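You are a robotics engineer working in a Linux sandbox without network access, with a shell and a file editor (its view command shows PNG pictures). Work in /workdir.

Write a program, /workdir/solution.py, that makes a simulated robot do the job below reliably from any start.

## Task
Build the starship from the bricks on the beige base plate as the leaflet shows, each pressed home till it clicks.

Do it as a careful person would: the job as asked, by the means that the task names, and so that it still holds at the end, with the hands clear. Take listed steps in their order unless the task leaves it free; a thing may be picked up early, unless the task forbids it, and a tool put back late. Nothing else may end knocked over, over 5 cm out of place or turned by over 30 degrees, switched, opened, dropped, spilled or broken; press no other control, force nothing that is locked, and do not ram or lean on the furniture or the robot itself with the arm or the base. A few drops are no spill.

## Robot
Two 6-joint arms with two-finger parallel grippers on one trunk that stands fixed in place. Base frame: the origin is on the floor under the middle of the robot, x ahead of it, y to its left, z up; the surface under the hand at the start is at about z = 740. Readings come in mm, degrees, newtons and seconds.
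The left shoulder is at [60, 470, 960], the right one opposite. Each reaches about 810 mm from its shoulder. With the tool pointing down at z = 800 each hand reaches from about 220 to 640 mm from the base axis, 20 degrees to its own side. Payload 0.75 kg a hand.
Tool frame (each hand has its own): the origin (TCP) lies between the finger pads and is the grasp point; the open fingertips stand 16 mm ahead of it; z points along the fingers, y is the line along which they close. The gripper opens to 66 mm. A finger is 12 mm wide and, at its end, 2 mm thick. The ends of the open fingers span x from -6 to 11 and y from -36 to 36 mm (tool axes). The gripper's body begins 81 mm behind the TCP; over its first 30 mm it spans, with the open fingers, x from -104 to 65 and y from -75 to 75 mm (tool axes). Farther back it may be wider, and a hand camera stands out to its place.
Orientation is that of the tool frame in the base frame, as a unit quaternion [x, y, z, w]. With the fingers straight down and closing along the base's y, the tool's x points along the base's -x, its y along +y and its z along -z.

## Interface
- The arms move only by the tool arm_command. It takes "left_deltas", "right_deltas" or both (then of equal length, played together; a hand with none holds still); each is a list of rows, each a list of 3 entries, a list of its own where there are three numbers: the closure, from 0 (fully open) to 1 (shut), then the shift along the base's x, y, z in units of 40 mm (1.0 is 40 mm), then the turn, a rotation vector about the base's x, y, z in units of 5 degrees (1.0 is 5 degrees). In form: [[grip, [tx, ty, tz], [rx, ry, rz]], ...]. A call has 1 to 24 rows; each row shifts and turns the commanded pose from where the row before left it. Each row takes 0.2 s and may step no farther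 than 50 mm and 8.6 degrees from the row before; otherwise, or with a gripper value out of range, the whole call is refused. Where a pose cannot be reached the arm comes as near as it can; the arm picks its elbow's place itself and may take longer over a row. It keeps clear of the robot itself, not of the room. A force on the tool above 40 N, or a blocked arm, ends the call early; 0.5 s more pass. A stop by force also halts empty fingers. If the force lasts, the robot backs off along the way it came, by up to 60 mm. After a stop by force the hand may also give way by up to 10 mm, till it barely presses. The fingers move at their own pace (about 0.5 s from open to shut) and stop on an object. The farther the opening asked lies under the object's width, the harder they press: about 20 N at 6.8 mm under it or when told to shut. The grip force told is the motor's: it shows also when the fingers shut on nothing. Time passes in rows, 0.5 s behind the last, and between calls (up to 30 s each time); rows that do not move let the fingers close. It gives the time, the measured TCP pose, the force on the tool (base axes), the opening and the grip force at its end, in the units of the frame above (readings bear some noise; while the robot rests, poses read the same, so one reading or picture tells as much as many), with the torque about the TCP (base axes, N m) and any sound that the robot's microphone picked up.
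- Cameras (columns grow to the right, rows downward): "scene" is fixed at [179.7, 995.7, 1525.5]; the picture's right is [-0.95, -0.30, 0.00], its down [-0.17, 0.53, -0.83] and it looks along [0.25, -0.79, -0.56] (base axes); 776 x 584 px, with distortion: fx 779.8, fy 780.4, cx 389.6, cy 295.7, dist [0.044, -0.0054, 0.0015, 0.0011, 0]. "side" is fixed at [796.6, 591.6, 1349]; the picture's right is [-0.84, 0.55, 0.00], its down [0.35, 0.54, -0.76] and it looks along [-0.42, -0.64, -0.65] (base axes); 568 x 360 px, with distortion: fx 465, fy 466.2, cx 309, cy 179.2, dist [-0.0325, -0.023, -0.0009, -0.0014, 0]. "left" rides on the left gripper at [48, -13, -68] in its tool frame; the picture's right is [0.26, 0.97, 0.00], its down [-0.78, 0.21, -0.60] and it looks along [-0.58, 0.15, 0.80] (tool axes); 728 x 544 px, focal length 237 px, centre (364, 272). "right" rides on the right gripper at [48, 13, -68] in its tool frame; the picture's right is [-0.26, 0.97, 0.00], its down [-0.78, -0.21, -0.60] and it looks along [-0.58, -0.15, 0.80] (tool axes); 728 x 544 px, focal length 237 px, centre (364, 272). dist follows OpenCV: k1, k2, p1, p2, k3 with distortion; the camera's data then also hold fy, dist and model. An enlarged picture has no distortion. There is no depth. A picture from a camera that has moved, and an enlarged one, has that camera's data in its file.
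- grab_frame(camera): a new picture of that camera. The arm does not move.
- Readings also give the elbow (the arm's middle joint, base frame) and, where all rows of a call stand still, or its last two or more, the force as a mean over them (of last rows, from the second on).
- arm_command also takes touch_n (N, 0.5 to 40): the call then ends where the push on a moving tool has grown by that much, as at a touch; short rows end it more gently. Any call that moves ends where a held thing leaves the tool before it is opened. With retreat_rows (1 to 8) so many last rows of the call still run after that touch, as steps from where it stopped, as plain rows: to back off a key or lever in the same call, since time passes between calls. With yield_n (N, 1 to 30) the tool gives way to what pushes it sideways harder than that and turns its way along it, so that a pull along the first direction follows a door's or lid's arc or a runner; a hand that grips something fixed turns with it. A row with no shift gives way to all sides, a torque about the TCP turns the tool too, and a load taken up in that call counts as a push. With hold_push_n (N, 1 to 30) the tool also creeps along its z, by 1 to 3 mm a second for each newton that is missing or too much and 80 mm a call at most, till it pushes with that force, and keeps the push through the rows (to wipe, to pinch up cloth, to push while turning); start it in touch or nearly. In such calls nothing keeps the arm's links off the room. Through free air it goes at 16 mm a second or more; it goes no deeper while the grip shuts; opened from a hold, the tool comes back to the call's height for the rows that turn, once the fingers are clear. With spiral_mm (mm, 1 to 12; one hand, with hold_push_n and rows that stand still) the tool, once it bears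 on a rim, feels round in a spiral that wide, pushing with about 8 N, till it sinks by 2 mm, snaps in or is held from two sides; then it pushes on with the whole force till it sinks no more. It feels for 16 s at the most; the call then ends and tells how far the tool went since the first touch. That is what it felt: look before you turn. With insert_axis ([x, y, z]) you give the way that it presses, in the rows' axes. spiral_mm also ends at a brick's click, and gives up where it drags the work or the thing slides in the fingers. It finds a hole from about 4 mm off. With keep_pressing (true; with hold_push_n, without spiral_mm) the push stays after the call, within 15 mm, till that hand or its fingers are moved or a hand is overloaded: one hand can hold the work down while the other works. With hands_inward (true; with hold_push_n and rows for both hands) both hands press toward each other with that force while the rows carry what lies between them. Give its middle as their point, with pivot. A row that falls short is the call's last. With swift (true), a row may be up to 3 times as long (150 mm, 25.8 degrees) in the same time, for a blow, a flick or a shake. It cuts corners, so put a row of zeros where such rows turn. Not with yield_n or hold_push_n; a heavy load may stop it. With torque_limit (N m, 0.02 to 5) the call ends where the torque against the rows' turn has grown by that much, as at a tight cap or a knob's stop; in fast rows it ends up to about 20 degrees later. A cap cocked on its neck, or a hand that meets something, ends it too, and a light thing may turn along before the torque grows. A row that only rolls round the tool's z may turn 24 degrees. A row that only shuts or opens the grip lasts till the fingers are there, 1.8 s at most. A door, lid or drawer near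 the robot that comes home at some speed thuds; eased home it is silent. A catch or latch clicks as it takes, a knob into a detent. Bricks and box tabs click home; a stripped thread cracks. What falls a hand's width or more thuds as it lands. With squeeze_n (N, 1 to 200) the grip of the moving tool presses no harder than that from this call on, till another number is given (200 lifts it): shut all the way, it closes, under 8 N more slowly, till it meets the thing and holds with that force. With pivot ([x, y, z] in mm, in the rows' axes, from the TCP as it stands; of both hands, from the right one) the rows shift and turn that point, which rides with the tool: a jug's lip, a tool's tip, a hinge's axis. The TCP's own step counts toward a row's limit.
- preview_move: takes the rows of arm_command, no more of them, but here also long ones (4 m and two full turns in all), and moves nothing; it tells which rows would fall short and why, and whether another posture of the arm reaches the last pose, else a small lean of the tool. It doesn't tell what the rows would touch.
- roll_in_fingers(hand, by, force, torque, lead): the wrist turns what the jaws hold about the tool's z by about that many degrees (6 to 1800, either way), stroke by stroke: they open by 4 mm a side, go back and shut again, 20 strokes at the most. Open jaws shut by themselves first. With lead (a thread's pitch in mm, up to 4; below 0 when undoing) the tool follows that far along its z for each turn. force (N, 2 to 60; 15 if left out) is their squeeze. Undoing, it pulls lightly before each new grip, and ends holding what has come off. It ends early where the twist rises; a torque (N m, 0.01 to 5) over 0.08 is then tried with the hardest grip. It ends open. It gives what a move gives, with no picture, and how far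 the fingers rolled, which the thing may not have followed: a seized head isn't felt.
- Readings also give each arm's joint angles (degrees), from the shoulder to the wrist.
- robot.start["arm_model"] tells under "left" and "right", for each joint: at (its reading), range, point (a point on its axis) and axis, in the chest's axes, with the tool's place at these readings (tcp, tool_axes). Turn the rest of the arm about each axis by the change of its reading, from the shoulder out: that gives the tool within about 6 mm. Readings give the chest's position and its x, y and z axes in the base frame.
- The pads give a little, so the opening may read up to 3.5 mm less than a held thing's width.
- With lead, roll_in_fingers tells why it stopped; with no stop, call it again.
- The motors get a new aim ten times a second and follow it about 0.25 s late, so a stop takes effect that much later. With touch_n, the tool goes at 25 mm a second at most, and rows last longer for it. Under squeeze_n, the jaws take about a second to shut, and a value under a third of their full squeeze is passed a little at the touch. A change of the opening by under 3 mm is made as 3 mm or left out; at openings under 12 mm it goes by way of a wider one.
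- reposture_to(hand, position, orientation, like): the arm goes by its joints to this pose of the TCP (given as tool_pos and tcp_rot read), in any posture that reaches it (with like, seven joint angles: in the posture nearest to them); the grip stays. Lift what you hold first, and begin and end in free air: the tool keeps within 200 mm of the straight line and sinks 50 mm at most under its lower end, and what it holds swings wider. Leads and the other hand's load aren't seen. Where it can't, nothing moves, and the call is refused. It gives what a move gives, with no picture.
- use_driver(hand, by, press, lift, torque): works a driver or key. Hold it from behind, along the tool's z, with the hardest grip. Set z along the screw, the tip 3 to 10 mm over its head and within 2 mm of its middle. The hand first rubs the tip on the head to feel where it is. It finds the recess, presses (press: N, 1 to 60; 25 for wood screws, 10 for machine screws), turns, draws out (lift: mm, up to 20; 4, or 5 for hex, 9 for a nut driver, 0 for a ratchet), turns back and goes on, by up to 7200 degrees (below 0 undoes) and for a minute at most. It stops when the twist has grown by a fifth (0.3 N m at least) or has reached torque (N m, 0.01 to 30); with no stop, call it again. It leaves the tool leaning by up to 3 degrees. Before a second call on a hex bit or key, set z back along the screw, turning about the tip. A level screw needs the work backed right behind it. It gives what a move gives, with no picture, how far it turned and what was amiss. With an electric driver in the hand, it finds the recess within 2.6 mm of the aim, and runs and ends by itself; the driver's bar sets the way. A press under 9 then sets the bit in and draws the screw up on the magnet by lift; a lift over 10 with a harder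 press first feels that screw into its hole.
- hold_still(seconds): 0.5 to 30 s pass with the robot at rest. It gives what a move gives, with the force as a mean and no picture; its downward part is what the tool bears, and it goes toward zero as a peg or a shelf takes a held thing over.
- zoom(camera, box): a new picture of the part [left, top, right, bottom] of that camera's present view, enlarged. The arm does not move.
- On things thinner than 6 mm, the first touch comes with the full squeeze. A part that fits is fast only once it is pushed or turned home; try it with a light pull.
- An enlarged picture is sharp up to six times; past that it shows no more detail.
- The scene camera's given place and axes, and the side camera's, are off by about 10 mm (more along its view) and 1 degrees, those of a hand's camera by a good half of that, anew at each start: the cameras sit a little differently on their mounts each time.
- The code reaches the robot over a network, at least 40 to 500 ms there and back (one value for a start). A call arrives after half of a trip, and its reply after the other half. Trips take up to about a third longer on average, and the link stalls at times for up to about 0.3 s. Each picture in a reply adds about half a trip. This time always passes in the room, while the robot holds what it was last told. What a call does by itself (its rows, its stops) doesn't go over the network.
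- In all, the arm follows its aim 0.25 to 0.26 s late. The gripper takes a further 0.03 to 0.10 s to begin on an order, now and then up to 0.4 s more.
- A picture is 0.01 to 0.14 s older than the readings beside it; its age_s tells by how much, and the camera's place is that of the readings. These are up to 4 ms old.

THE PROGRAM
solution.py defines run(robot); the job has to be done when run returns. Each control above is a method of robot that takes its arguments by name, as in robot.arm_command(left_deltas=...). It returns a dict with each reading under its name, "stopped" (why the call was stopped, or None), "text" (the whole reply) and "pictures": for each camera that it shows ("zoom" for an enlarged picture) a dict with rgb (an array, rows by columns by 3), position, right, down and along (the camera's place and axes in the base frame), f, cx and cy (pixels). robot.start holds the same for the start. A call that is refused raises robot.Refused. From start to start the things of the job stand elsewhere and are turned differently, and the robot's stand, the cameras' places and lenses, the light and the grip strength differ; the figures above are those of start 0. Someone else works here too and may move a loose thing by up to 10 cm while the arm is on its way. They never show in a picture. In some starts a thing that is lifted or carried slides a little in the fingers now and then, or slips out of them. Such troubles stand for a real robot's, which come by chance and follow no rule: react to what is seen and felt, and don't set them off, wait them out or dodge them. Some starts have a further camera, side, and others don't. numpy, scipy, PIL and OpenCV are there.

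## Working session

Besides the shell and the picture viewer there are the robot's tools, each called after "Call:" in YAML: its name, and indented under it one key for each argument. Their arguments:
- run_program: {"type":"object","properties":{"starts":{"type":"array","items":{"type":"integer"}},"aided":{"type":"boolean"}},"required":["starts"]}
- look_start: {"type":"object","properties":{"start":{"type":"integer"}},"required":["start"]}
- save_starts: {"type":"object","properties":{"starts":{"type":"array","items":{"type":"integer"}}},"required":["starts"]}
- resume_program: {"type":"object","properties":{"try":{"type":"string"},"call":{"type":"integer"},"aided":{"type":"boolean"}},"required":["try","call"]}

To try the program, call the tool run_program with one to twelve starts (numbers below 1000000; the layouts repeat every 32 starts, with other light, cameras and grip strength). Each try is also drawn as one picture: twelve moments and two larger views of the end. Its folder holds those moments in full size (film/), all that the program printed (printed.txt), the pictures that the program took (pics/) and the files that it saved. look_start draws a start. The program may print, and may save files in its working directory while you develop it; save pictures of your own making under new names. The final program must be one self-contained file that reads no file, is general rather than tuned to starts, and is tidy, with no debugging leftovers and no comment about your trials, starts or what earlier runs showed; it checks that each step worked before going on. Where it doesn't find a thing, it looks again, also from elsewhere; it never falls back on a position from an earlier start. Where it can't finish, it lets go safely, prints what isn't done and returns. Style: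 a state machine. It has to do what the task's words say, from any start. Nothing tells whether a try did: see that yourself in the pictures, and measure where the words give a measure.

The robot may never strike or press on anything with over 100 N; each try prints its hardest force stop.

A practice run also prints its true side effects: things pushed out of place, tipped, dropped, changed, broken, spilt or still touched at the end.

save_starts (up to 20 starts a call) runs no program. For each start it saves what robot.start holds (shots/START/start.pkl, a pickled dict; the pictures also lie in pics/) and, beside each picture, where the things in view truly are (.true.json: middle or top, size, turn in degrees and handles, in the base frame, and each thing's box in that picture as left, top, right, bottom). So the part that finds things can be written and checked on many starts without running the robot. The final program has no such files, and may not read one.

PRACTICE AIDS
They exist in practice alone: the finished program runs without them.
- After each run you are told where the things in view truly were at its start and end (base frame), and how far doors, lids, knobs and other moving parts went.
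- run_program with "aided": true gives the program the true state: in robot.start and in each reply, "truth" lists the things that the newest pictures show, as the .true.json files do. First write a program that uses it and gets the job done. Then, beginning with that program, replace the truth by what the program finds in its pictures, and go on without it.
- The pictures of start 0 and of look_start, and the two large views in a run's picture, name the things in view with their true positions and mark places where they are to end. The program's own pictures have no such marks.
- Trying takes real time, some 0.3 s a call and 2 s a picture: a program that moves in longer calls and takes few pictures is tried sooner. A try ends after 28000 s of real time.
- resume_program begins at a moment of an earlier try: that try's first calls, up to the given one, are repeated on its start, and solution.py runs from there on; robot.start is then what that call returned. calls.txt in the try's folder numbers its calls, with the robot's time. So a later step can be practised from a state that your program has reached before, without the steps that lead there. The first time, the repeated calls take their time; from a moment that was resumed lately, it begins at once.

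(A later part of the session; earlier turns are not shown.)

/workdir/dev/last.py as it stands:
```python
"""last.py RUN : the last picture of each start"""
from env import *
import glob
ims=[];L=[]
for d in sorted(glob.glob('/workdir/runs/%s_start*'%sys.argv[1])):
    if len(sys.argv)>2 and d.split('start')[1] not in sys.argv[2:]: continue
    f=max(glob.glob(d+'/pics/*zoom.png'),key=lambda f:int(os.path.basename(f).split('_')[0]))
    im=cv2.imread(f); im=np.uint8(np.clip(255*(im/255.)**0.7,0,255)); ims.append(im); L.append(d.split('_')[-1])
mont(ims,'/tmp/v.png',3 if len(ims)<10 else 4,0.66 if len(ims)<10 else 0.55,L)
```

Call:
run_program:
  starts: [68,90,75,79,92,64,66,76,77,85,82,84]
  aided: true

```text
start 68: the program ran to its end; ended at 2045 s after 1501 calls; force stops 0; side effects: none; picture: runs/035_start68/film.png
truly, at the start (base frame, mm): beige base plate middle [474.0, -28.0, 751.0], turned -88.0 degrees; dark grey two-by-four brick middle [344.0, -103.0, 752.0], turned 154.0 degrees; dark grey two-by-four brick middle [560.0, -336.0, 755.0], turned 129.0 degrees; white two-by-three sloped brick middle [316.0, 133.0, 746.0], turned 129.0 degrees; white two-by-four brick middle [386.0, -271.0, 755.0], turned 74.0 degrees; white two-by-four brick middle [593.0, -268.0, 755.0], turned -23.0 degrees; red two-by-two sloped brick middle [429.0, 131.0, 755.0], turned -59.0 degrees; red two-by-two sloped brick middle [303.0, -64.0, 746.0], turned -31.0 degrees; grey two-by-six brick middle [526.0, 58.0, 755.0], turned -174.0 degrees; grey two-by-six brick middle [493.0, 133.0, 755.0], turned 88.0 degrees; black two-by-two brick middle [437.0, 184.0, 755.0], turned -90.0 degrees; white two-by-three brick middle [286.0, -148.0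, 746.0], turned 14.0 degrees; white two-by-two sloped brick middle [421.0, 335.0, 746.0], turned 52.0 degrees; black round brick middle [596.0, -139.0, 755.0], turned 48.0 degrees; black round brick middle [466.0, 195.0, 755.0], turned -8.0 degrees; red two-by-four brick middle [290.0, 4.0, 746.0], turned -76.0 degrees
truly, at the end (base frame, mm): beige base plate middle [462.0, -40.0, 751.0], turned -88.0 degrees; dark grey two-by-four brick middle [470.0, -40.0, 758.0], turned 2.0 degrees; dark grey two-by-four brick middle [438.0, -41.0, 758.0], turned -178.0 degrees; white two-by-three sloped brick middle [498.0, -39.0, 758.0], turned 2.0 degrees; white two-by-four brick middle [439.0, -81.0, 758.0], turned 2.0 degrees; white two-by-four brick middle [436.0, -1.0, 758.0], turned 2.0 degrees; red two-by-two sloped brick middle [460.0, 0.0, 758.0], turned 2.0 degrees; red two-by-two sloped brick middle [463.0, -80.0, 758.0], turned 2.0 degrees; grey two-by-six brick middle [447.0, -64.0, 767.0], turned 92.0 degrees; grey two-by-six brick middle [445.0, -16.0, 767.0], turned 92.0 degrees; black two-by-two brick middle [430.0, -41.0, 767.0], turned -178.0 degrees; white two-by-three brick middle [466.0, -40.0, 767.0], turned 2.0 degrees; white two-by-two sloped brick middle [486.0, -39.0, 767.0], turned 2.0 degrees; black round brick middle [431.0, -81.0, 768.0], turned 2.0 degrees; black round brick middle [428.0, -1.0, 767.0], turned 2.0 degrees; red two-by-four brick middle [446.0, -40.0, 777.0], turned -178.0 degrees
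built 19 t=2045 real=4593 grasp=33 missed=1 set_down=12 dropped=0 lost=0 search=0 regrip=2 land=33 hook=90 level=32 press=20 lift_off=13 tug=0 tamp=12 stop=0

start 90: the program ran to its end; ended at 1839 s after 1328 calls; force stops 3, the hardest at 50 N; side effects: none; picture: runs/035_start90/film.png
truly, at the start (base frame, mm): beige base plate middle [447.0, 68.0, 751.0], turned 176.0 degrees; dark grey two-by-four brick middle [405.0, -99.0, 755.0], turned 45.0 degrees; dark grey two-by-four brick middle [605.0, 42.0, 755.0], turned -177.0 degrees; white two-by-three sloped brick middle [305.0, -182.0, 746.0], turned 47.0 degrees; white two-by-four brick middle [566.0, -123.0, 755.0], turned -2.0 degrees; white two-by-four brick middle [538.0, -279.0, 752.0], turned -99.0 degrees; red two-by-two sloped brick middle [441.0, 215.0, 755.0], turned -94.0 degrees; red two-by-two sloped brick middle [298.0, -14.0, 746.0], turned -2.0 degrees; grey two-by-six brick middle [388.0, -274.0, 753.0], turned -146.0 degrees; grey two-by-six brick middle [495.0, 209.0, 755.0], turned 86.0 degrees; black two-by-two brick middle [461.0, 280.0, 755.0], turned -118.0 degrees; white two-by-three brick middle [297.0, -128.0, 746.0], turned 0.0 degrees; white two-by-two sloped brick middle [634.0, 256.0, 748.0], turned -53.0 degrees; black round brick middle [305.0, 149.0, 746.0], turned -13.0 degrees; black round brick middle [494.0, 277.0, 755.0], turned 93.0 degrees; red two-by-four brick middle [544.0, 249.0, 755.0], turned 157.0 degrees
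truly, at the end (base frame, mm): beige base plate middle [448.0, 67.0, 751.0], turned 176.0 degrees; dark grey two-by-four brick middle [456.0, 66.0, 758.0], turned 176.0 degrees; dark grey two-by-four brick middle [424.0, 68.0, 758.0], turned 176.0 degrees; white two-by-three sloped brick middle [484.0, 64.0, 758.0], turned -4.0 degrees; white two-by-four brick middle [422.0, 28.0, 758.0], turned -4.0 degrees; white two-by-four brick middle [427.0, 108.0, 758.0], turned 176.0 degrees; red two-by-two sloped brick middle [451.0, 107.0, 758.0], turned -4.0 degrees; red two-by-two sloped brick middle [445.0, 27.0, 758.0], turned -4.0 degrees; grey two-by-six brick middle [431.0, 44.0, 767.0], turned -94.0 degrees; grey two-by-six brick middle [434.0, 92.0, 767.0], turned 86.0 degrees; black two-by-two brick middle [416.0, 69.0, 767.0], turned -94.0 degrees; white two-by-three brick middle [452.0, 66.0, 767.0], turned 176.0 degrees; white two-by-two sloped brick middle [472.0, 65.0, 767.0], turned -4.0 degrees; black round brick middle [419.0, 109.0, 767.0], turned -4.0 degrees; black round brick middle [414.0, 29.0, 767.0], turned 86.0 degrees; red two-by-four brick middle [432.0, 68.0, 777.0], turned 176.0 degrees
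built 19 t=1839 real=3637 grasp=27 missed=0 set_down=8 dropped=0 lost=0 search=0 regrip=0 land=20 hook=58 level=19 press=19 lift_off=1 tug=0 tamp=27 stop=3

start 75: the program ran to its end; ended at 2844 s after 1508 calls; force stops 3, the hardest at 48 N; side effects: none; picture: runs/035_start75/film.png
truly, at the start (base frame, mm): beige base plate middle [480.0, -116.0, 751.0], turned -46.0 degrees; dark grey two-by-four brick middle [338.0, -292.0, 746.0], turned -179.0 degrees; dark grey two-by-four brick middle [346.0, -58.0, 746.0], turned 172.0 degrees; white two-by-three sloped brick middle [375.0, -304.0, 752.0], turned 12.0 degrees; white two-by-four brick middle [622.0, -299.0, 755.0], turned -29.0 degrees; white two-by-four brick middle [417.0, -417.0, 752.0], turned -146.0 degrees; red two-by-two sloped brick middle [479.0, 74.0, 755.0], turned -92.0 degrees; red two-by-two sloped brick middle [599.0, -197.0, 755.0], turned 156.0 degrees; grey two-by-six brick middle [625.0, -83.0, 755.0], turned -37.0 degrees; grey two-by-six brick middle [533.0, 70.0, 755.0], turned 87.0 degrees; black two-by-two brick middle [477.0, 121.0, 755.0], turned -90.0 degrees; white two-by-three brick middle [366.0, -110.0, 746.0], turned 150.0 degrees; white two-by-two sloped brick middle [564.0, 17.0, 755.0], turned 43.0 degrees; black round brick middle [349.0, -342.0, 746.0], turned 144.0 degrees; black round brick middle [520.0, 125.0, 755.0], turned -178.0 degrees; red two-by-four brick middle [390.0, 34.0, 755.0], turned 70.0 degrees
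truly, at the end (base frame, mm): beige base plate middle [468.0, -125.0, 751.0], turned -45.0 degrees; dark grey two-by-four brick middle [451.0, -141.0, 758.0], turned -135.0 degrees; dark grey two-by-four brick middle [474.0, -119.0, 758.0], turned -135.0 degrees; white two-by-three sloped brick middle [454.0, -139.0, 787.0], turned 45.0 degrees; white two-by-four brick middle [423.0, -113.0, 758.0], turned 44.0 degrees; white two-by-four brick middle [479.0, -170.0, 758.0], turned -136.0 degrees; red two-by-two sloped brick middle [485.0, -164.0, 777.0], turned 45.0 degrees; red two-by-two sloped brick middle [428.0, -107.0, 777.0], turned 45.0 degrees; grey two-by-six brick middle [440.0, -119.0, 767.0], turned 135.0 degrees; grey two-by-six brick middle [473.0, -153.0, 767.0], turned -45.0 degrees; black two-by-two brick middle [445.0, -147.0, 767.0], turned -135.0 degrees; white two-by-three brick middle [471.0, -122.0, 767.0], turned -136.0 degrees; white two-by-two sloped brick middle [485.0, -108.0, 768.0], turned 45.0 degrees; black round brick middle [473.0, -176.0, 767.0], turned -136.0 degrees; black round brick middle [417.0, -119.0, 767.0], turned 134.0 degrees; red two-by-four brick middle [456.0, -136.0, 777.0], turned 45.0 degrees
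built 19 t=2843 real=5436 grasp=31 missed=0 set_down=12 dropped=0 lost=0 search=0 regrip=1 land=27 hook=85 level=26 press=19 lift_off=8 tug=0 tamp=24 stop=3

start 79: the program ran to its end; ended at 1926 s after 1350 calls; force stops 3, the hardest at 44 N; side effects: none; picture: runs/035_start79/film.png
truly, at the start (base frame, mm): beige base plate middle [504.0, -76.0, 751.0], turned 81.0 degrees; dark grey two-by-four brick middle [498.0, -252.0, 755.0], turned 157.0 degrees; dark grey two-by-four brick middle [443.0, -393.0, 746.0], turned -131.0 degrees; white two-by-three sloped brick middle [385.0, -199.0, 755.0], turned 33.0 degrees; white two-by-four brick middle [306.0, -3.0, 746.0], turned -93.0 degrees; white two-by-four brick middle [332.0, -298.0, 752.0], turned -137.0 degrees; red two-by-two sloped brick middle [429.0, 124.0, 755.0], turned -92.0 degrees; red two-by-two sloped brick middle [339.0, -66.0, 755.0], turned -165.0 degrees; grey two-by-six brick middle [333.0, 53.0, 753.0], turned 47.0 degrees; grey two-by-six brick middle [483.0, 120.0, 755.0], turned 87.0 degrees; black two-by-two brick middle [449.0, 191.0, 755.0], turned -81.0 degrees; white two-by-three brick middle [379.0, -397.0, 746.0], turned 159.0 degrees; white two-by-two sloped brick middle [303.0, -84.0, 746.0], turned 133.0 degrees; black round brick middle [370.0, -146.0, 755.0], turned 154.0 degrees; black round brick middle [437.0, 157.0, 755.0], turned 173.0 degrees; red two-by-four brick middle [295.0, 149.0, 746.0], turned -91.0 degrees
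truly, at the end (base frame, mm): beige base plate middle [487.0, -98.0, 751.0], turned 86.0 degrees; dark grey two-by-four brick middle [487.0, -90.0, 758.0], turned -94.0 degrees; dark grey two-by-four brick middle [485.0, -121.0, 758.0], turned -94.0 degrees; white two-by-three sloped brick middle [490.0, -62.0, 758.0], turned 86.0 degrees; white two-by-four brick middle [525.0, -125.0, 758.0], turned -94.0 degrees; white two-by-four brick middle [445.0, -118.0, 758.0], turned -94.0 degrees; red two-by-two sloped brick middle [527.0, -101.0, 758.0], turned 86.0 degrees; red two-by-two sloped brick middle [447.0, -94.0, 758.0], turned 86.0 degrees; grey two-by-six brick middle [462.0, -112.0, 767.0], turned -4.0 degrees; grey two-by-six brick middle [510.0, -115.0, 767.0], turned -4.0 degrees; black two-by-two brick middle [484.0, -129.0, 767.0], turned -4.0 degrees; white two-by-three brick middle [487.0, -94.0, 767.0], turned -94.0 degrees; white two-by-two sloped brick middle [489.0, -74.0, 767.0], turned 86.0 degrees; black round brick middle [444.0, -126.0, 767.0], turned 176.0 degrees; black round brick middle [524.0, -133.0, 767.0], turned 176.0 degrees; red two-by-four brick middle [486.0, -114.0, 777.0], turned -94.0 degrees
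built 19 t=1925 real=3947 grasp=32 missed=0 set_down=12 dropped=0 lost=0 search=0 regrip=0 land=21 hook=53 level=21 press=20 lift_off=1 tug=0 tamp=20 stop=3

start 92: the program ran to its end; ended at 2026 s after 1253 calls; force stops 1, the hardest at 40 N; side effects: none; picture: runs/035_start92/film.png
truly, at the start (base frame, mm): beige base plate middle [561.0, -96.0, 751.0], turned 160.0 degrees; dark grey two-by-four brick middle [455.0, -503.0, 746.0], turned 113.0 degrees; dark grey two-by-four brick middle [442.0, -94.0, 755.0], turned 3.0 degrees; white two-by-three sloped brick middle [340.0, -14.0, 746.0], turned -153.0 degrees; white two-by-four brick middle [382.0, -223.0, 752.0], turned 122.0 degrees; white two-by-four brick middle [558.0, -234.0, 755.0], turned 97.0 degrees; red two-by-two sloped brick middle [479.0, 24.0, 755.0], turned -92.0 degrees; red two-by-two sloped brick middle [488.0, -282.0, 755.0], turned 105.0 degrees; grey two-by-six brick middle [345.0, -133.0, 746.0], turned -178.0 degrees; grey two-by-six brick middle [533.0, 20.0, 755.0], turned 87.0 degrees; black two-by-two brick middle [502.0, 88.0, 755.0], turned 116.0 degrees; white two-by-three brick middle [637.0, -227.0, 755.0], turned 166.0 degrees; white two-by-two sloped brick middle [470.0, -224.0, 755.0], turned -147.0 degrees; black round brick middle [591.0, -432.0, 755.0], turned 0.0 degrees; black round brick middle [561.0, 77.0, 755.0], turned -37.0 degrees; red two-by-four brick middle [437.0, -186.0, 755.0], turned -32.0 degrees
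truly, at the end (base frame, mm): beige base plate middle [559.0, -130.0, 751.0], turned 163.0 degrees; dark grey two-by-four brick middle [562.0, -122.0, 758.0], turned -107.0 degrees; dark grey two-by-four brick middle [552.0, -153.0, 758.0], turned 73.0 degrees; white two-by-three sloped brick middle [553.0, -149.0, 787.0], turned 73.0 degrees; white two-by-four brick middle [590.0, -165.0, 758.0], turned 73.0 degrees; white two-by-four brick middle [514.0, -141.0, 758.0], turned 73.0 degrees; red two-by-two sloped brick middle [516.0, -134.0, 777.0], turned 73.0 degrees; red two-by-two sloped brick middle [597.0, -142.0, 758.0], turned 73.0 degrees; grey two-by-six brick middle [532.0, -138.0, 767.0], turned 163.0 degrees; grey two-by-six brick middle [577.0, -152.0, 767.0], turned -17.0 degrees; black two-by-two brick middle [550.0, -161.0, 767.0], turned 163.0 degrees; white two-by-three brick middle [560.0, -126.0, 767.0], turned -107.0 degrees; white two-by-two sloped brick middle [566.0, -107.0, 767.0], turned 73.0 degrees; black round brick middle [512.0, -149.0, 767.0], turned 73.0 degrees; black round brick middle [588.0, -172.0, 767.0], turned -17.0 degrees; red two-by-four brick middle [555.0, -145.0, 777.0], turned 73.0 degrees
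built 19 t=2025 real=4120 grasp=31 missed=0 set_down=11 dropped=1 lost=1 search=0 regrip=0 land=21 hook=57 level=19 press=19 lift_off=2 tug=0 tamp=13 stop=2

start 64: the program ran to its end; ended at 2206 s after 1461 calls; force stops 1, the hardest at 48 N; side effects: none; picture: runs/035_start64/film.png
truly, at the start (base frame, mm): beige base plate middle [450.0, 104.0, 751.0], turned 63.0 degrees; dark grey two-by-four brick middle [354.0, -260.0, 755.0], turned -74.0 degrees; dark grey two-by-four brick middle [499.0, -225.0, 755.0], turned 4.0 degrees; white two-by-three sloped brick middle [582.0, -1.0, 755.0], turned -33.0 degrees; white two-by-four brick middle [325.0, 52.0, 751.0], turned 133.0 degrees; white two-by-four brick middle [303.0, -51.0, 746.0], turned 133.0 degrees; red two-by-two sloped brick middle [432.0, 213.0, 755.0], turned 6.0 degrees; red two-by-two sloped brick middle [335.0, -333.0, 746.0], turned 66.0 degrees; grey two-by-six brick middle [548.0, -109.0, 755.0], turned -44.0 degrees; grey two-by-six brick middle [483.0, 220.0, 755.0], turned 87.0 degrees; black two-by-two brick middle [427.0, 271.0, 755.0], turned -90.0 degrees; white two-by-three brick middle [283.0, -154.0, 746.0], turned 157.0 degrees; white two-by-two sloped brick middle [472.0, -32.0, 755.0], turned 172.0 degrees; black round brick middle [468.0, -151.0, 755.0], turned 102.0 degrees; black round brick middle [458.0, 268.0, 755.0], turned 19.0 degrees; red two-by-four brick middle [304.0, 151.0, 746.0], turned -113.0 degrees
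truly, at the end (base frame, mm): beige base plate middle [448.0, 105.0, 751.0], turned 64.0 degrees; dark grey two-by-four brick middle [455.0, 102.0, 758.0], turned 154.0 degrees; dark grey two-by-four brick middle [426.0, 116.0, 758.0], turned 154.0 degrees; white two-by-three sloped brick middle [430.0, 114.0, 787.0], turned -26.0 degrees; white two-by-four brick middle [444.0, 152.0, 758.0], turned 154.0 degrees; white two-by-four brick middle [409.0, 80.0, 758.0], turned 154.0 degrees; red two-by-two sloped brick middle [465.0, 141.0, 758.0], turned -26.0 degrees; red two-by-two sloped brick middle [451.0, 148.0, 777.0], turned -26.0 degrees; grey two-by-six brick middle [444.0, 134.0, 767.0], turned -116.0 degrees; grey two-by-six brick middle [423.0, 91.0, 767.0], turned 64.0 degrees; black two-by-two brick middle [419.0, 119.0, 767.0], turned -116.0 degrees; white two-by-three brick middle [452.0, 104.0, 767.0], turned -26.0 degrees; white two-by-two sloped brick middle [470.0, 95.0, 767.0], turned -26.0 degrees; black round brick middle [437.0, 155.0, 767.0], turned 154.0 degrees; black round brick middle [402.0, 83.0, 767.0], turned 64.0 degrees; red two-by-four brick middle [434.0, 112.0, 777.0], turned -26.0 degrees
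built 19 t=2205 real=4434 grasp=34 missed=0 set_down=15 dropped=0 lost=1 search=0 regrip=0 land=23 hook=58 level=23 press=20 lift_off=5 tug=1 tamp=20 stop=1

start 66: the program ran to its end; ended at 2696 s after 1435 calls; force stops 3, the hardest at 44 N; side effects: none; picture: runs/035_start66/film.png
truly, at the start (base frame, mm): beige base plate middle [504.0, 32.0, 751.0], turned -106.0 degrees; dark grey two-by-four brick middle [665.0, 140.0, 752.0], turned -56.0 degrees; dark grey two-by-four brick middle [636.0, -96.0, 755.0], turned 94.0 degrees; white two-by-three sloped brick middle [533.0, -259.0, 755.0], turned 84.0 degrees; white two-by-four brick middle [404.0, 54.0, 755.0], turned -3.0 degrees; white two-by-four brick middle [466.0, -93.0, 755.0], turned 81.0 degrees; red two-by-two sloped brick middle [494.0, 176.0, 755.0], turned 132.0 degrees; red two-by-two sloped brick middle [604.0, -20.0, 755.0], turned 100.0 degrees; grey two-by-six brick middle [437.0, -384.0, 746.0], turned 174.0 degrees; grey two-by-six brick middle [533.0, 170.0, 755.0], turned 87.0 degrees; black two-by-two brick middle [495.0, 237.0, 755.0], turned 155.0 degrees; white two-by-three brick middle [586.0, -253.0, 755.0], turned 160.0 degrees; white two-by-two sloped brick middle [562.0, 299.0, 755.0], turned 98.0 degrees; black round brick middle [598.0, -87.0, 755.0], turned -118.0 degrees; black round brick middle [530.0, 238.0, 755.0], turned 95.0 degrees; red two-by-four brick middle [345.0, 219.0, 746.0], turned 143.0 degrees
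truly, at the end (base frame, mm): beige base plate middle [468.0, 46.0, 751.0], turned -106.0 degrees; dark grey two-by-four brick middle [445.0, 52.0, 758.0], turned -16.0 degrees; dark grey two-by-four brick middle [476.0, 44.0, 758.0], turned 164.0 degrees; white two-by-three sloped brick middle [533.0, -259.0, 755.0], turned 84.0 degrees; white two-by-four brick middle [456.0, 91.0, 758.0], turned -16.0 degrees; white two-by-four brick middle [434.0, 14.0, 758.0], turned 164.0 degrees; red two-by-two sloped brick middle [464.0, 89.0, 777.0], turned -16.0 degrees; red two-by-two sloped brick middle [604.0, -20.0, 755.0], turned 100.0 degrees; grey two-by-six brick middle [446.0, 27.0, 767.0], turned -106.0 degrees; grey two-by-six brick middle [460.0, 73.0, 767.0], turned 74.0 degrees; black two-by-two brick middle [438.0, 55.0, 767.0], turned 164.0 degrees; white two-by-three brick middle [472.0, 45.0, 767.0], turned -16.0 degrees; white two-by-two sloped brick middle [492.0, 39.0, 767.0], turned -16.0 degrees; black round brick middle [427.0, 16.0, 767.0], turned -106.0 degrees; black round brick middle [449.0, 93.0, 767.0], turned 74.0 degrees; red two-by-four brick middle [453.0, 50.0, 777.0], turned 164.0 degrees
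built 17 t=2696 real=4805 grasp=28 missed=1 set_down=10 dropped=0 lost=1 search=6 regrip=0 land=22 hook=70 level=21 press=17 lift_off=5 tug=0 tamp=12 stop=3

start 76: the program ran to its end; ended at 1947 s after 1185 calls; force stops 0; side effects: none; picture: runs/035_start76/film.png
truly, at the start (base frame, mm): beige base plate middle [465.0, -85.0, 751.0], turned -88.0 degrees; dark grey two-by-four brick middle [344.0, -347.0, 755.0], turned 79.0 degrees; dark grey two-by-four brick middle [333.0, -401.0, 751.0], turned -114.0 degrees; white two-by-three sloped brick middle [302.0, -292.0, 746.0], turned 145.0 degrees; white two-by-four brick middle [287.0, -25.0, 746.0], turned -10.0 degrees; white two-by-four brick middle [463.0, -460.0, 746.0], turned 119.0 degrees; red two-by-two sloped brick middle [432.0, 79.0, 755.0], turned -92.0 degrees; red two-by-two sloped brick middle [373.0, -423.0, 743.0], turned 146.0 degrees; grey two-by-six brick middle [584.0, -133.0, 755.0], turned 153.0 degrees; grey two-by-six brick middle [494.0, 69.0, 755.0], turned -25.0 degrees; black two-by-two brick middle [441.0, 113.0, 755.0], turned 162.0 degrees; white two-by-three brick middle [590.0, -313.0, 755.0], turned -131.0 degrees; white two-by-two sloped brick middle [440.0, 270.0, 746.0], turned 13.0 degrees; black round brick middle [375.0, -63.0, 755.0], turned 69.0 degrees; black round brick middle [510.0, 111.0, 755.0], turned -100.0 degrees; red two-by-four brick middle [351.0, -8.0, 755.0], turned -165.0 degrees
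truly, at the end (base frame, mm): beige base plate middle [466.0, -81.0, 751.0], turned -89.0 degrees; dark grey two-by-four brick middle [442.0, -81.0, 758.0], turned 1.0 degrees; dark grey two-by-four brick middle [474.0, -81.0, 758.0], turned -179.0 degrees; white two-by-three sloped brick middle [502.0, -80.0, 758.0], turned 1.0 degrees; white two-by-four brick middle [441.0, -41.0, 758.0], turned 1.0 degrees; white two-by-four brick middle [443.0, -121.0, 758.0], turned -179.0 degrees; red two-by-two sloped brick middle [451.0, -121.0, 777.0], turned 1.0 degrees; red two-by-two sloped brick middle [449.0, -41.0, 777.0], turned 1.0 degrees; grey two-by-six brick middle [450.0, -105.0, 767.0], turned 91.0 degrees; grey two-by-six brick middle [449.0, -57.0, 767.0], turned -89.0 degrees; black two-by-two brick middle [434.0, -81.0, 767.0], turned 91.0 degrees; white two-by-three brick middle [470.0, -81.0, 767.0], turned -179.0 degrees; white two-by-two sloped brick middle [490.0, -80.0, 767.0], turned 1.0 degrees; black round brick middle [435.0, -122.0, 767.0], turned 1.0 degrees; black round brick middle [433.0, -42.0, 767.0], turned -179.0 degrees; red two-by-four brick middle [450.0, -81.0, 777.0], turned -178.0 degrees
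built 19 t=1946 real=4417 grasp=30 missed=0 set_down=11 dropped=0 lost=0 search=0 regrip=0 land=22 hook=55 level=21 press=19 lift_off=3 tug=0 tamp=12 stop=0

start 77: the program ran to its end; ended at 2782 s after 1601 calls; force stops 4, the hardest at 49 N; side effects: none; picture: runs/035_start77/film.png
truly, at the start (base frame, mm): beige base plate middle [467.0, -60.0, 751.0], turned -102.0 degrees; dark grey two-by-four brick middle [340.0, -38.0, 755.0], turned -11.0 degrees; dark grey two-by-four brick middle [636.0, 65.0, 746.0], turned 90.0 degrees; white two-by-three sloped brick middle [287.0, -265.0, 746.0], turned -47.0 degrees; white two-by-four brick middle [530.0, -251.0, 755.0], turned 87.0 degrees; white two-by-four brick middle [585.0, -178.0, 755.0], turned 82.0 degrees; red two-by-two sloped brick middle [429.0, 124.0, 755.0], turned -92.0 degrees; red two-by-two sloped brick middle [281.0, -216.0, 746.0], turned -19.0 degrees; grey two-by-six brick middle [303.0, -119.0, 746.0], turned -85.0 degrees; grey two-by-six brick middle [483.0, 120.0, 755.0], turned 87.0 degrees; black two-by-two brick middle [427.0, 171.0, 755.0], turned -90.0 degrees; white two-by-three brick middle [533.0, -307.0, 755.0], turned -31.0 degrees; white two-by-two sloped brick middle [517.0, 160.0, 755.0], turned -99.0 degrees; black round brick middle [324.0, -386.0, 746.0], turned -85.0 degrees; black round brick middle [480.0, 188.0, 755.0], turned 95.0 degrees; red two-by-four brick middle [554.0, 40.0, 755.0], turned -175.0 degrees
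truly, at the end (base frame, mm): beige base plate middle [486.0, -69.0, 751.0], turned -96.0 degrees; dark grey two-by-four brick middle [484.0, -93.0, 758.0], turned 84.0 degrees; dark grey two-by-four brick middle [487.0, -61.0, 758.0], turned 84.0 degrees; white two-by-three sloped brick middle [490.0, -33.0, 758.0], turned 84.0 degrees; white two-by-four brick middle [444.0, -89.0, 758.0], turned 84.0 degrees; white two-by-four brick middle [523.0, -97.0, 758.0], turned 84.0 degrees; red two-by-two sloped brick middle [445.0, -81.0, 777.0], turned 84.0 degrees; red two-by-two sloped brick middle [446.0, -65.0, 758.0], turned 84.0 degrees; grey two-by-six brick middle [508.0, -87.0, 767.0], turned -6.0 degrees; grey two-by-six brick middle [460.0, -82.0, 767.0], turned -6.0 degrees; black two-by-two brick middle [483.0, -101.0, 767.0], turned -96.0 degrees; white two-by-three brick middle [486.0, -65.0, 767.0], turned 84.0 degrees; white two-by-two sloped brick middle [488.0, -45.0, 767.0], turned 84.0 degrees; black round brick middle [443.0, -97.0, 767.0], turned -6.0 degrees; black round brick middle [522.0, -105.0, 767.0], turned 84.0 degrees; red two-by-four brick middle [484.0, -85.0, 777.0], turned 84.0 degrees
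EXC choose  2664, in _
    if t - PROGRESS[1] > (800 if n else 1100): raise RuntimeError('no progress')
                                               ^^^^^^^^^^^^^^^^^^^^^^^^^^^^^^^^^
RuntimeError: no progress

CRASH , self, *a, **k)
                                 ~^^^^^^^^^^^^^^^^^^^^^^
  File "solution.py", line 2664, in _
    if t - PROGRESS[1] > (800 if n else 1100): raise RuntimeError('no progress')
                                               ^^^^^^^^^^^^^^^^^^^^^^^^^^^^^^^^^
RuntimeError: no progress

built 17 t=2781 real=5051 grasp=33 missed=1 set_down=15 dropped=3 lost=6 search=2 regrip=0 land=17 hook=47 level=17 press=17 lift_off=0 tug=0 tamp=20 stop=7

start 85: the program ran to its end; ended at 2254 s after 1423 calls; force stops 3, the hardest at 45 N; side effects: none; picture: runs/035_start85/film.png
truly, at the start (base frame, mm): beige base plate middle [425.0, 204.0, 751.0], turned -157.0 degrees; dark grey two-by-four brick middle [557.0, 284.0, 755.0], turned -80.0 degrees; dark grey two-by-four brick middle [299.0, 177.0, 746.0], turned -32.0 degrees; white two-by-three sloped brick middle [430.0, -78.0, 755.0], turned -156.0 degrees; white two-by-four brick middle [324.0, -220.0, 746.0], turned 101.0 degrees; white two-by-four brick middle [436.0, -1.0, 755.0], turned 69.0 degrees; red two-by-two sloped brick middle [420.0, 329.0, 755.0], turned 17.0 degrees; red two-by-two sloped brick middle [355.0, 94.0, 755.0], turned -30.0 degrees; grey two-by-six brick middle [600.0, 181.0, 755.0], turned -1.0 degrees; grey two-by-six brick middle [483.0, 320.0, 755.0], turned 87.0 degrees; black two-by-two brick middle [427.0, 372.0, 755.0], turned -90.0 degrees; white two-by-three brick middle [468.0, -150.0, 755.0], turned 179.0 degrees;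 white two-by-two sloped brick middle [618.0, 252.0, 746.0], turned -166.0 degrees; black round brick middle [306.0, -75.0, 746.0], turned -151.0 degrees; black round brick middle [480.0, 388.0, 755.0], turned 95.0 degrees; red two-by-four brick middle [502.0, 553.0, 746.0], turned -115.0 degrees
truly, at the end (base frame, mm): beige base plate middle [423.0, 211.0, 751.0], turned -160.0 degrees; dark grey two-by-four brick middle [415.0, 234.0, 758.0], turned -70.0 degrees; dark grey two-by-four brick middle [426.0, 204.0, 758.0], turned -70.0 degrees; white two-by-three sloped brick middle [416.0, 230.0, 787.0], turned -70.0 degrees; white two-by-four brick middle [377.0, 220.0, 758.0], turned 110.0 degrees; white two-by-four brick middle [452.0, 247.0, 758.0], turned 110.0 degrees; red two-by-two sloped brick middle [385.0, 198.0, 758.0], turned -70.0 degrees; red two-by-two sloped brick middle [461.0, 225.0, 758.0], turned -70.0 degrees; grey two-by-six brick middle [395.0, 218.0, 767.0], turned 20.0 degrees; grey two-by-six brick middle [440.0, 234.0, 767.0], turned -160.0 degrees; black two-by-two brick middle [412.0, 241.0, 767.0], turned -160.0 degrees; white two-by-three brick middle [424.0, 207.0, 767.0], turned -70.0 degrees; white two-by-two sloped brick middle [431.0, 189.0, 768.0], turned -70.0 degrees; black round brick middle [375.0, 228.0, 767.0], turned 110.0 degrees; black round brick middle [450.0, 255.0, 767.0], turned 20.0 degrees; red two-by-four brick middle [418.0, 226.0, 777.0], turned 110.0 degrees
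solution.py:1758: RuntimeWarning: invalid value encountered in sqrt
  extra = extra + 2 * inertia * np.minimum(3 - dot(tools[:, :3, :3], at_hand.tool[:3, :3]).sum(1), 0.3) ** 0.5
built 19 t=2253 real=4244 grasp=27 missed=0 set_down=8 dropped=0 lost=0 search=0 regrip=0 land=24 hook=55 level=24 press=19 lift_off=6 tug=1 tamp=25 stop=3

start 82: the program ran to its end; ended at 2414 s after 1481 calls; force stops 0; side effects: none; picture: runs/035_start82/film.png
truly, at the start (base frame, mm): beige base plate middle [527.0, -29.0, 751.0], turned 88.0 degrees; dark grey two-by-four brick middle [466.0, -376.0, 746.0], turned 93.0 degrees; dark grey two-by-four brick middle [615.0, -138.0, 755.0], turned 23.0 degrees; white two-by-three sloped brick middle [347.0, -91.0, 746.0], turned -81.0 degrees; white two-by-four brick middle [373.0, 27.0, 748.0], turned 80.0 degrees; white two-by-four brick middle [344.0, 18.0, 746.0], turned 145.0 degrees; red two-by-two sloped brick middle [479.0, 174.0, 755.0], turned -92.0 degrees; red two-by-two sloped brick middle [455.0, -301.0, 755.0], turned 127.0 degrees; grey two-by-six brick middle [558.0, -375.0, 746.0], turned 160.0 degrees; grey two-by-six brick middle [521.0, 183.0, 755.0], turned 110.0 degrees; black two-by-two brick middle [484.0, 243.0, 755.0], turned -10.0 degrees; white two-by-three brick middle [375.0, -353.0, 746.0], turned 40.0 degrees; white two-by-two sloped brick middle [414.0, -55.0, 755.0], turned -151.0 degrees; black round brick middle [438.0, -3.0, 755.0], turned -96.0 degrees; black round brick middle [530.0, 238.0, 755.0], turned 95.0 degrees; red two-by-four brick middle [340.0, 208.0, 746.0], turned 111.0 degrees
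truly, at the end (base frame, mm): beige base plate middle [508.0, -47.0, 751.0], turned 74.0 degrees; dark grey two-by-four brick middle [510.0, -39.0, 758.0], turned -107.0 degrees; dark grey two-by-four brick middle [501.0, -70.0, 758.0], turned 74.0 degrees; white two-by-three sloped brick middle [518.0, -13.0, 758.0], turned 74.0 degrees; white two-by-four brick middle [540.0, -81.0, 758.0], turned -107.0 degrees; white two-by-four brick middle [463.0, -59.0, 758.0], turned -107.0 degrees; red two-by-two sloped brick middle [546.0, -58.0, 758.0], turned 74.0 degrees; red two-by-two sloped brick middle [470.0, -36.0, 758.0], turned 74.0 degrees; grey two-by-six brick middle [480.0, -56.0, 767.0], turned 163.0 degrees; grey two-by-six brick middle [526.0, -69.0, 767.0], turned -17.0 degrees; black two-by-two brick middle [499.0, -78.0, 767.0], turned -16.0 degrees; white two-by-three brick middle [509.0, -43.0, 767.0], turned 74.0 degrees; white two-by-two sloped brick middle [515.0, -24.0, 767.0], turned 74.0 degrees; black round brick middle [460.0, -66.0, 768.0], turned -107.0 degrees; black round brick middle [537.0, -89.0, 767.0], turned 163.0 degrees; red two-by-four brick middle [503.0, -62.0, 777.0], turned 73.0 degrees
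built 19 t=2414 real=5017 grasp=32 missed=0 set_down=13 dropped=0 lost=0 search=0 regrip=1 land=28 hook=104 level=25 press=19 lift_off=9 tug=0 tamp=12 stop=0

start 84: the program ran to its end; ended at 1857 s after 1246 calls; force stops 1, the hardest at 43 N; side effects: none; picture: runs/035_start84/film.png
truly, at the start (base frame, mm): beige base plate middle [520.0, -45.0, 751.0], turned -89.0 degrees; dark grey two-by-four brick middle [575.0, -333.0, 755.0], turned -169.0 degrees; dark grey two-by-four brick middle [608.0, -27.0, 755.0], turned -43.0 degrees; white two-by-three sloped brick middle [543.0, -238.0, 755.0], turned 176.0 degrees; white two-by-four brick middle [351.0, -104.0, 746.0], turned 61.0 degrees; white two-by-four brick middle [617.0, -187.0, 755.0], turned 101.0 degrees; red two-by-two sloped brick middle [508.0, 133.0, 755.0], turned -142.0 degrees; red two-by-two sloped brick middle [449.0, -422.0, 746.0], turned -86.0 degrees; grey two-by-six brick middle [628.0, -131.0, 755.0], turned -177.0 degrees; grey two-by-six brick middle [575.0, 147.0, 755.0], turned -132.0 degrees; black two-by-two brick middle [490.0, 168.0, 755.0], turned -91.0 degrees; white two-by-three brick middle [412.0, -186.0, 755.0], turned 92.0 degrees; white two-by-two sloped brick middle [447.0, 141.0, 755.0], turned 69.0 degrees; black round brick middle [467.0, -180.0, 755.0], turned 42.0 degrees; black round brick middle [480.0, 97.0, 755.0], turned 144.0 degrees; red two-by-four brick middle [504.0, 341.0, 746.0], turned 111.0 degrees
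truly, at the end (base frame, mm): beige base plate middle [495.0, -69.0, 751.0], turned -82.0 degrees; dark grey two-by-four brick middle [471.0, -72.0, 758.0], turned -172.0 degrees; dark grey two-by-four brick middle [503.0, -67.0, 758.0], turned 8.0 degrees; white two-by-three sloped brick middle [475.0, -71.0, 787.0], turned 8.0 degrees; white two-by-four brick middle [477.0, -112.0, 758.0], turned 8.0 degrees; white two-by-four brick middle [466.0, -33.0, 758.0], turned 8.0 degrees; red two-by-two sloped brick middle [489.0, -29.0, 758.0], turned 8.0 degrees; red two-by-two sloped brick middle [501.0, -108.0, 758.0], turned 8.0 degrees; grey two-by-six brick middle [476.0, -47.0, 767.0], turned -82.0 degrees; grey two-by-six brick middle [483.0, -95.0, 767.0], turned -82.0 degrees; black two-by-two brick middle [463.0, -73.0, 767.0], turned -172.0 degrees; white two-by-three brick middle [499.0, -68.0, 767.0], turned 8.0 degrees; white two-by-two sloped brick middle [519.0, -65.0, 767.0], turned 9.0 degrees; black round brick middle [469.0, -113.0, 767.0], turned 8.0 degrees; black round brick middle [458.0, -34.0, 767.0], turned 98.0 degrees; red two-by-four brick middle [479.0, -71.0, 777.0], turned 8.0 degrees
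built 19 t=1856 real=4296 grasp=31 missed=1 set_down=11 dropped=0 lost=0 search=0 regrip=0 land=20 hook=49 level=19 press=19 lift_off=1 tug=0 tamp=14 stop=1
```

```bash
cd /workdir/dev; python3 last.py 035; cd ..; python3 dev/summ.py 035_start66 | tail -14 | cut -c1-220; grep -n "SEARCH\|LOST\|FINISH\|home" runs/035_start66/log.txt | cut -c1-200
```

```text
1045 t1905 black round      9 r c19.5 t29   SET_DOWN
1069 t1955 black round      9 l c11.5 t20  T20 Lhhhhhv 15* 21 |0.62|
1114 t2035 red 2x4         10 l c2.6  t5   T5 Lhv 15 |0.96| TAMP 24*~ |-0.36|
1159 t2110 blue 2x2S       11 l c19.3 t14   SET_DOWN
1176 t2145 blue 2x2S       11 l c4.9  t15  T14 Lhv 15* 21 |0.78|
1209 t2203 red 2x2S        12 l c1.6  t0    SET_DOWN
1231 t2250 red 2x2S        12 l c0.7  t0   T0 Lhv 15* 21 |-0.71|
1267 t2306 SEARCH 
1297 t2370 SEARCH 
1333 t2457 SEARCH 
1365 t2529 SEARCH 
1401 t2615 SEARCH 
1433 t2688 SEARCH 
1433 t2688 FINISH 
64:[103]    home [-17.  17.   0.   0.   0.   0.] cost 3.8 missing []
687:[999] LOST t=1812 
873:[1267] SEARCH t=2306 
880:[1297] SEARCH t=2370 
890:[1333] SEARCH t=2457 
898:[1365] SEARCH t=2529 
908:[1401] SEARCH t=2615 
916:[1433] SEARCH t=2688 
917:[1433] FINISH t=2688 
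```

View /tmp/v.png

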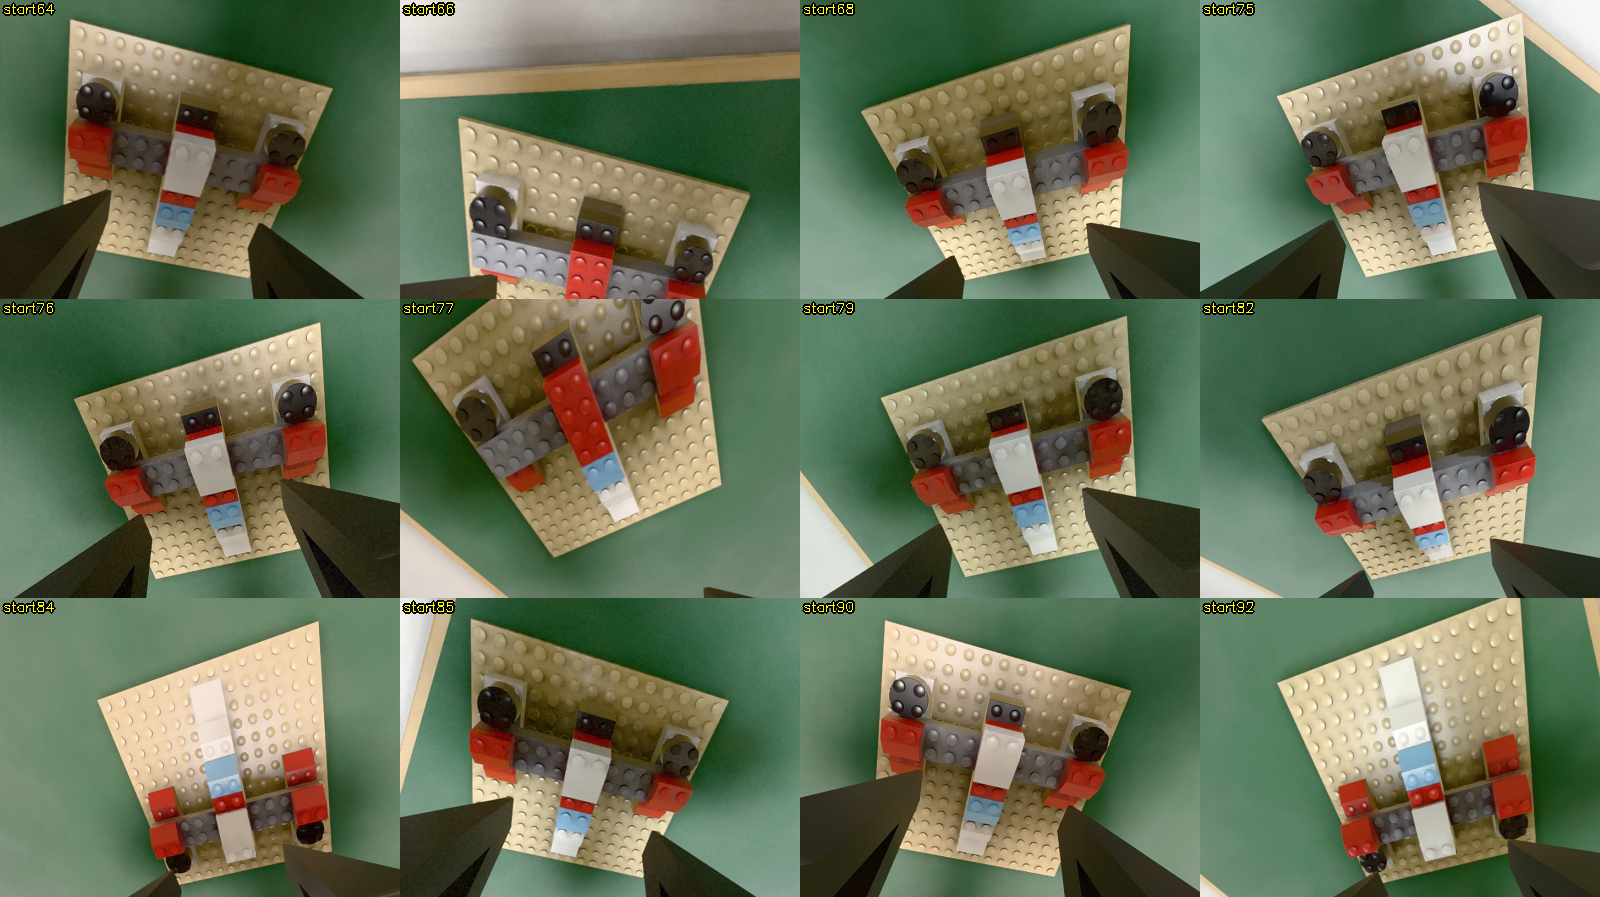

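```bash
cd /workdir; sed -n 30,64p runs/035_start66/log.txt | cut -c1-160; sed -n 870,918p runs/035_start66/log.txt | cut -c1-160
```

```text
[35] SURVEY t=80 [-0.1 -0.1  0.3  0.  -2.8 -0.4] [ 1.1  0.3 -0.4 -2.4 -3.1  6. ]
[46]      travel miss [-1.7 -1.2 -5.7 -0.   1.2 -0. ] joints [  1. -23. 122.  -0.  83.  -1.]
[60] IDENTIFY t=131 
[62]    id 62 [ 437. -380.  746.] grey 2x6 0.87 [12.  -1.8 -0.3] down [-0.  0. -1.] 1.5s
[63]    id 63 [ 547. -263.  754.] white 2x3 slope 0.86 [-1.4  6.5  0.2] down [-0.  0. -1.] 1.7s
[64]    id 64 [ 403. -305.  754.] none 1.8s
[65]    id 65 [ 517. -305.  754.] none 1.9s
[67]    id 67 [ 601. -249.  754.] white 2x3 0.89 [-3.  -1.7  0.5] down [ 0.  0. -1.] 1.9s
[68]    id 68 [ 664. -303.  754.] none 2.1s
[69]    id 69 [ 592. -305.  754.] none 2.2s
[71]    id 71 [617. -19. 754.] red 2x2 slope 0.90 [-1.4  1.5 -1.4] down [-0.  0. -1.] 2.0s
[72]    id 72 [652. -97. 754.] dark grey 2x4 0.87 [-4.8  3.4 -1.2] down [-0.  0. -1.] 1.7s
[73]    id 73 [612. -83. 754.] black round 0.85 [-2.7 -1.9 -2.7] down [-0.  0. -1.] 2.0s
[75]    id 75 [477. -99. 754.] white 2x4 0.87 [0.4 7.1 0.1] down [-0.  0. -1.] 1.7s
[77]    id 77 [ 711. -680.  746.] none 1.8s
[78]    id 78 [ 747. -633.  746.] none 1.9s
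[79]    id 79 [ 720. -634.  746.] none 1.9s
[82]    id 82 [507. 175. 754.] red 2x2 slope 0.86 [-2.7  1.9 -1.4] down [ 0.  0. -1.] 2.0s
[83]    id 83 [405.  57. 754.] white 2x4 0.77 [ 8.5 -1.3 -1.1] down [ 0.  0. -1.] 1.6s
[84]    id 84 [355.  44. 746.] white 2x3 slope 0.76 [ 8.6 -0.7 -1.9] down [ 0.  0. -1.] 1.8s
[86]    id 86 [360. 215. 746.] red 2x4 0.88 [-5.6  3.6 -3.2] down [-0.  0. -1.] 1.8s
[87]    id 87 [507. 239. 754.] black 2x2 0.82 [-0.2 -1.6 -4.5] down [ 0.  0. -1.] 2.2s
[88]    id 88 [399. 328. 754.] none 2.2s
[90]    id 90 [573. 297. 754.] white 2x2 slope 0.81 [-2.7  3.3 -0.5] down [ 0.  0. -1.] 2.0s
[91]    id 91 [453. 351. 746.] none 1.8s
[92]    id 92 [542. 240. 754.] black round 0.82 [-1.9 -1.  -4.4] down [-0. -0. -1.] 2.1s
[94]    id 94 [669. 152. 746.] none 1.4s
[95]    id 95 [636. 139. 754.] red 2x2 slope 0.82 [-2.5  0.1 -1.1] down [-0. -0. -1.] 1.7s
[96]    id 96 [545. 188. 754.] grey 2x6 0.79 [ -3.2 -16.2  -0.7] down [-0. -0. -1.] 1.6s
[98]    id 98 [715. 299. 746.] red 2x2 slope 0.89 [ 7.5 -2.1 -3.7] down [-0. -0. -1.] 1.4s
[99]    id 99 [661. 327. 754.] none 1.2s
[101]    id 101 [669. 152. 746.] dark grey 2x4 0.76 [  7.  -10.7   3.8] down [-0.3 -0.3 -0.9] 2.5s
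[103]    id 103 [453. 351. 746.] blue 2x2 slope 0.83 [ 1.6 -0.4  1.7] down [-1. -0.  0.] 2.1s
[103] LAY_OUT t=251 
[103]    home [-17.  17.   0.   0.   0.   0.] cost 3.8 missing []
[1267]    verify   out [-0.48 -0.19] h -0.85 rot [-0.6 -1.2 -0.1] mid h -0.71 mis 0.43 b 0.84 pl 0.67 0.75 [ 1.4  0.3 -0.4  0.1] Fz -3.8
[1267] ACCEPT t=2306 {'click': 1, 'pop': 0}
[1267] CHOOSE t=2306 built 17, loose 2 drift [-18.6  -3.7   0.1]
[1267] SEARCH t=2306 
[1269]    find_plate True [ 0.1  0.5  0.7 -0.  -0.2  0.1]
[1269] SURVEY t=2310 [-0.1 -0.1  0.3  0.  -2.8 -0.4] [ 1.1  0.3 -0.4 -2.4 -3.1  6. ]
[1280]      travel miss [-1.7 -2.5 -5.9  0.1  1.4  0.2] joints [  0. -23. 122.   0.  82.  -4.]
[1294] IDENTIFY t=2362 
[1297]    id 1297 [434.  64. 758.] none 1.2s
[1297] CHOOSE t=2370 built 17, loose 2 drift [-18.6  -3.3   0.2]
[1297] SEARCH t=2370 
[1299]    find_plate True [ 0.1 -0.3 -0.   0.1 -0.  -0.1]
[1299] SURVEY t=2376 [-0.1 -0.1  0.3  0.  -2.8 -0.4] [ 1.1  0.3 -0.4 -2.4 -3.1  6. ]
[1310]      travel miss [-3.1  0.2 -6.4  0.   1.4 -0.2] joints [  1. -23. 122.  -0.  83.   2.]
[1324] IDENTIFY t=2428 
[1327]    id 1327 [433.  62. 758.] none 5.5s
[1328]      travel miss [-3.6  2.2 -6.1  0.5  1.1 -0.1] joints [ 17. -19. 123.   0.  77.  17.]
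[1331]    id 1331 [ 547. -256.  754.] white 2x3 slope 0.81 [-2.  -0.6  1.1] down [-0.  0. -1.] 1.1s
[1333]    id 1333 [616. -18. 754.] red 2x2 slope 0.93 [0.2 1.5 0. ] down [-0.  0. -1.] 1.1s
[1333] CHOOSE t=2457 built 17, loose 2 drift [-18.5  -3.6   0.2]
[1333] SEARCH t=2457 
[1334]      travel miss [-3.1 -0.8 -5.6 -0.2  1.3  0.2] joints [ 15. -19. 124.   2.  77.  11.]
[1337]    find_plate True [-0.1 -0.2  0.1 -0.1  0.1  0. ]
[1337] SURVEY t=2469 [-0.1 -0.1  0.3  0.  -2.8 -0.4] [ 1.1  0.3 -0.4 -2.4 -3.1  6. ]
[1348]      travel miss [-4.   0.6 -6.7  0.1  1.4  0.1] joints [  1. -23. 121.   0.  83.  -1.]
[1362] IDENTIFY t=2522 
[1365]    id 1365 [433.  60. 758.] none 1.4s
[1365] CHOOSE t=2529 built 17, loose 2 drift [-18.6  -3.7   0.2]
[1365] SEARCH t=2529 
[1367]    find_plate True [-0.   0.3  0.   0.   0.   0. ]
[1367] SURVEY t=2534 [-0.1 -0.1  0.3  0.  -2.8 -0.4] [ 1.1  0.3 -0.4 -2.4 -3.1  6. ]
[1378]      travel miss [-2.5  1.9 -6.9  0.   1.4 -0.4] joints [  1. -23. 121.  -0.  83.  -3.]
[1392] IDENTIFY t=2586 
[1395]    id 1395 [432.  62. 758.] none 6.0s
[1396]      travel miss [-3.9  0.8 -4.7  0.5  1.2  0.1] joints [ 16. -19. 124.   0.  76.  16.]
[1399]    id 1399 [ 545. -257.  754.] white 2x3 slope 0.84 [-0.6 -0.6  1.3] down [-0.  0. -1.] 1.0s
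[1401]    id 1401 [616. -16. 754.] red 2x2 slope 0.93 [-0.3 -2.1 -0.6] down [-0.  0. -1.] 1.2s
[1401] CHOOSE t=2615 built 17, loose 2 drift [-18.7  -3.4   0.2]
[1401] SEARCH t=2615 
[1402]      travel miss [-2.4 -1.9 -5.8 -0.3  1.3  0. ] joints [ 16. -19. 125.   2.  77.  11.]
[1405]    find_plate True [ 0.2 -0.1  0.3 -0.  -0.1 -0.1]
[1405] SURVEY t=2627 [-0.1 -0.1  0.3  0.  -2.8 -0.4] [ 1.1  0.3 -0.4 -2.4 -3.1  6. ]
[1416]      travel miss [-2.9  0.3 -6.9  0.   1.5 -0. ] joints [  1. -23. 122.  -0.  83.   2.]
[1430] IDENTIFY t=2680 
[1433]    id 1433 [433.  62. 758.] none 1.5s
[1433] CHOOSE t=2688 built 17, loose 2 drift [-18.5  -3.5   0.1]
[1433] SEARCH t=2688 
[1433] FINISH t=2688 
[1435] built 17 t=2696 real=4805 grasp=28 missed=1 set_down=10 dropped=0 lost=1 search=6 regrip=0 land=22 hook=70 level=21 press=17 lift_off=5 tug=0 tamp=12 sto
```

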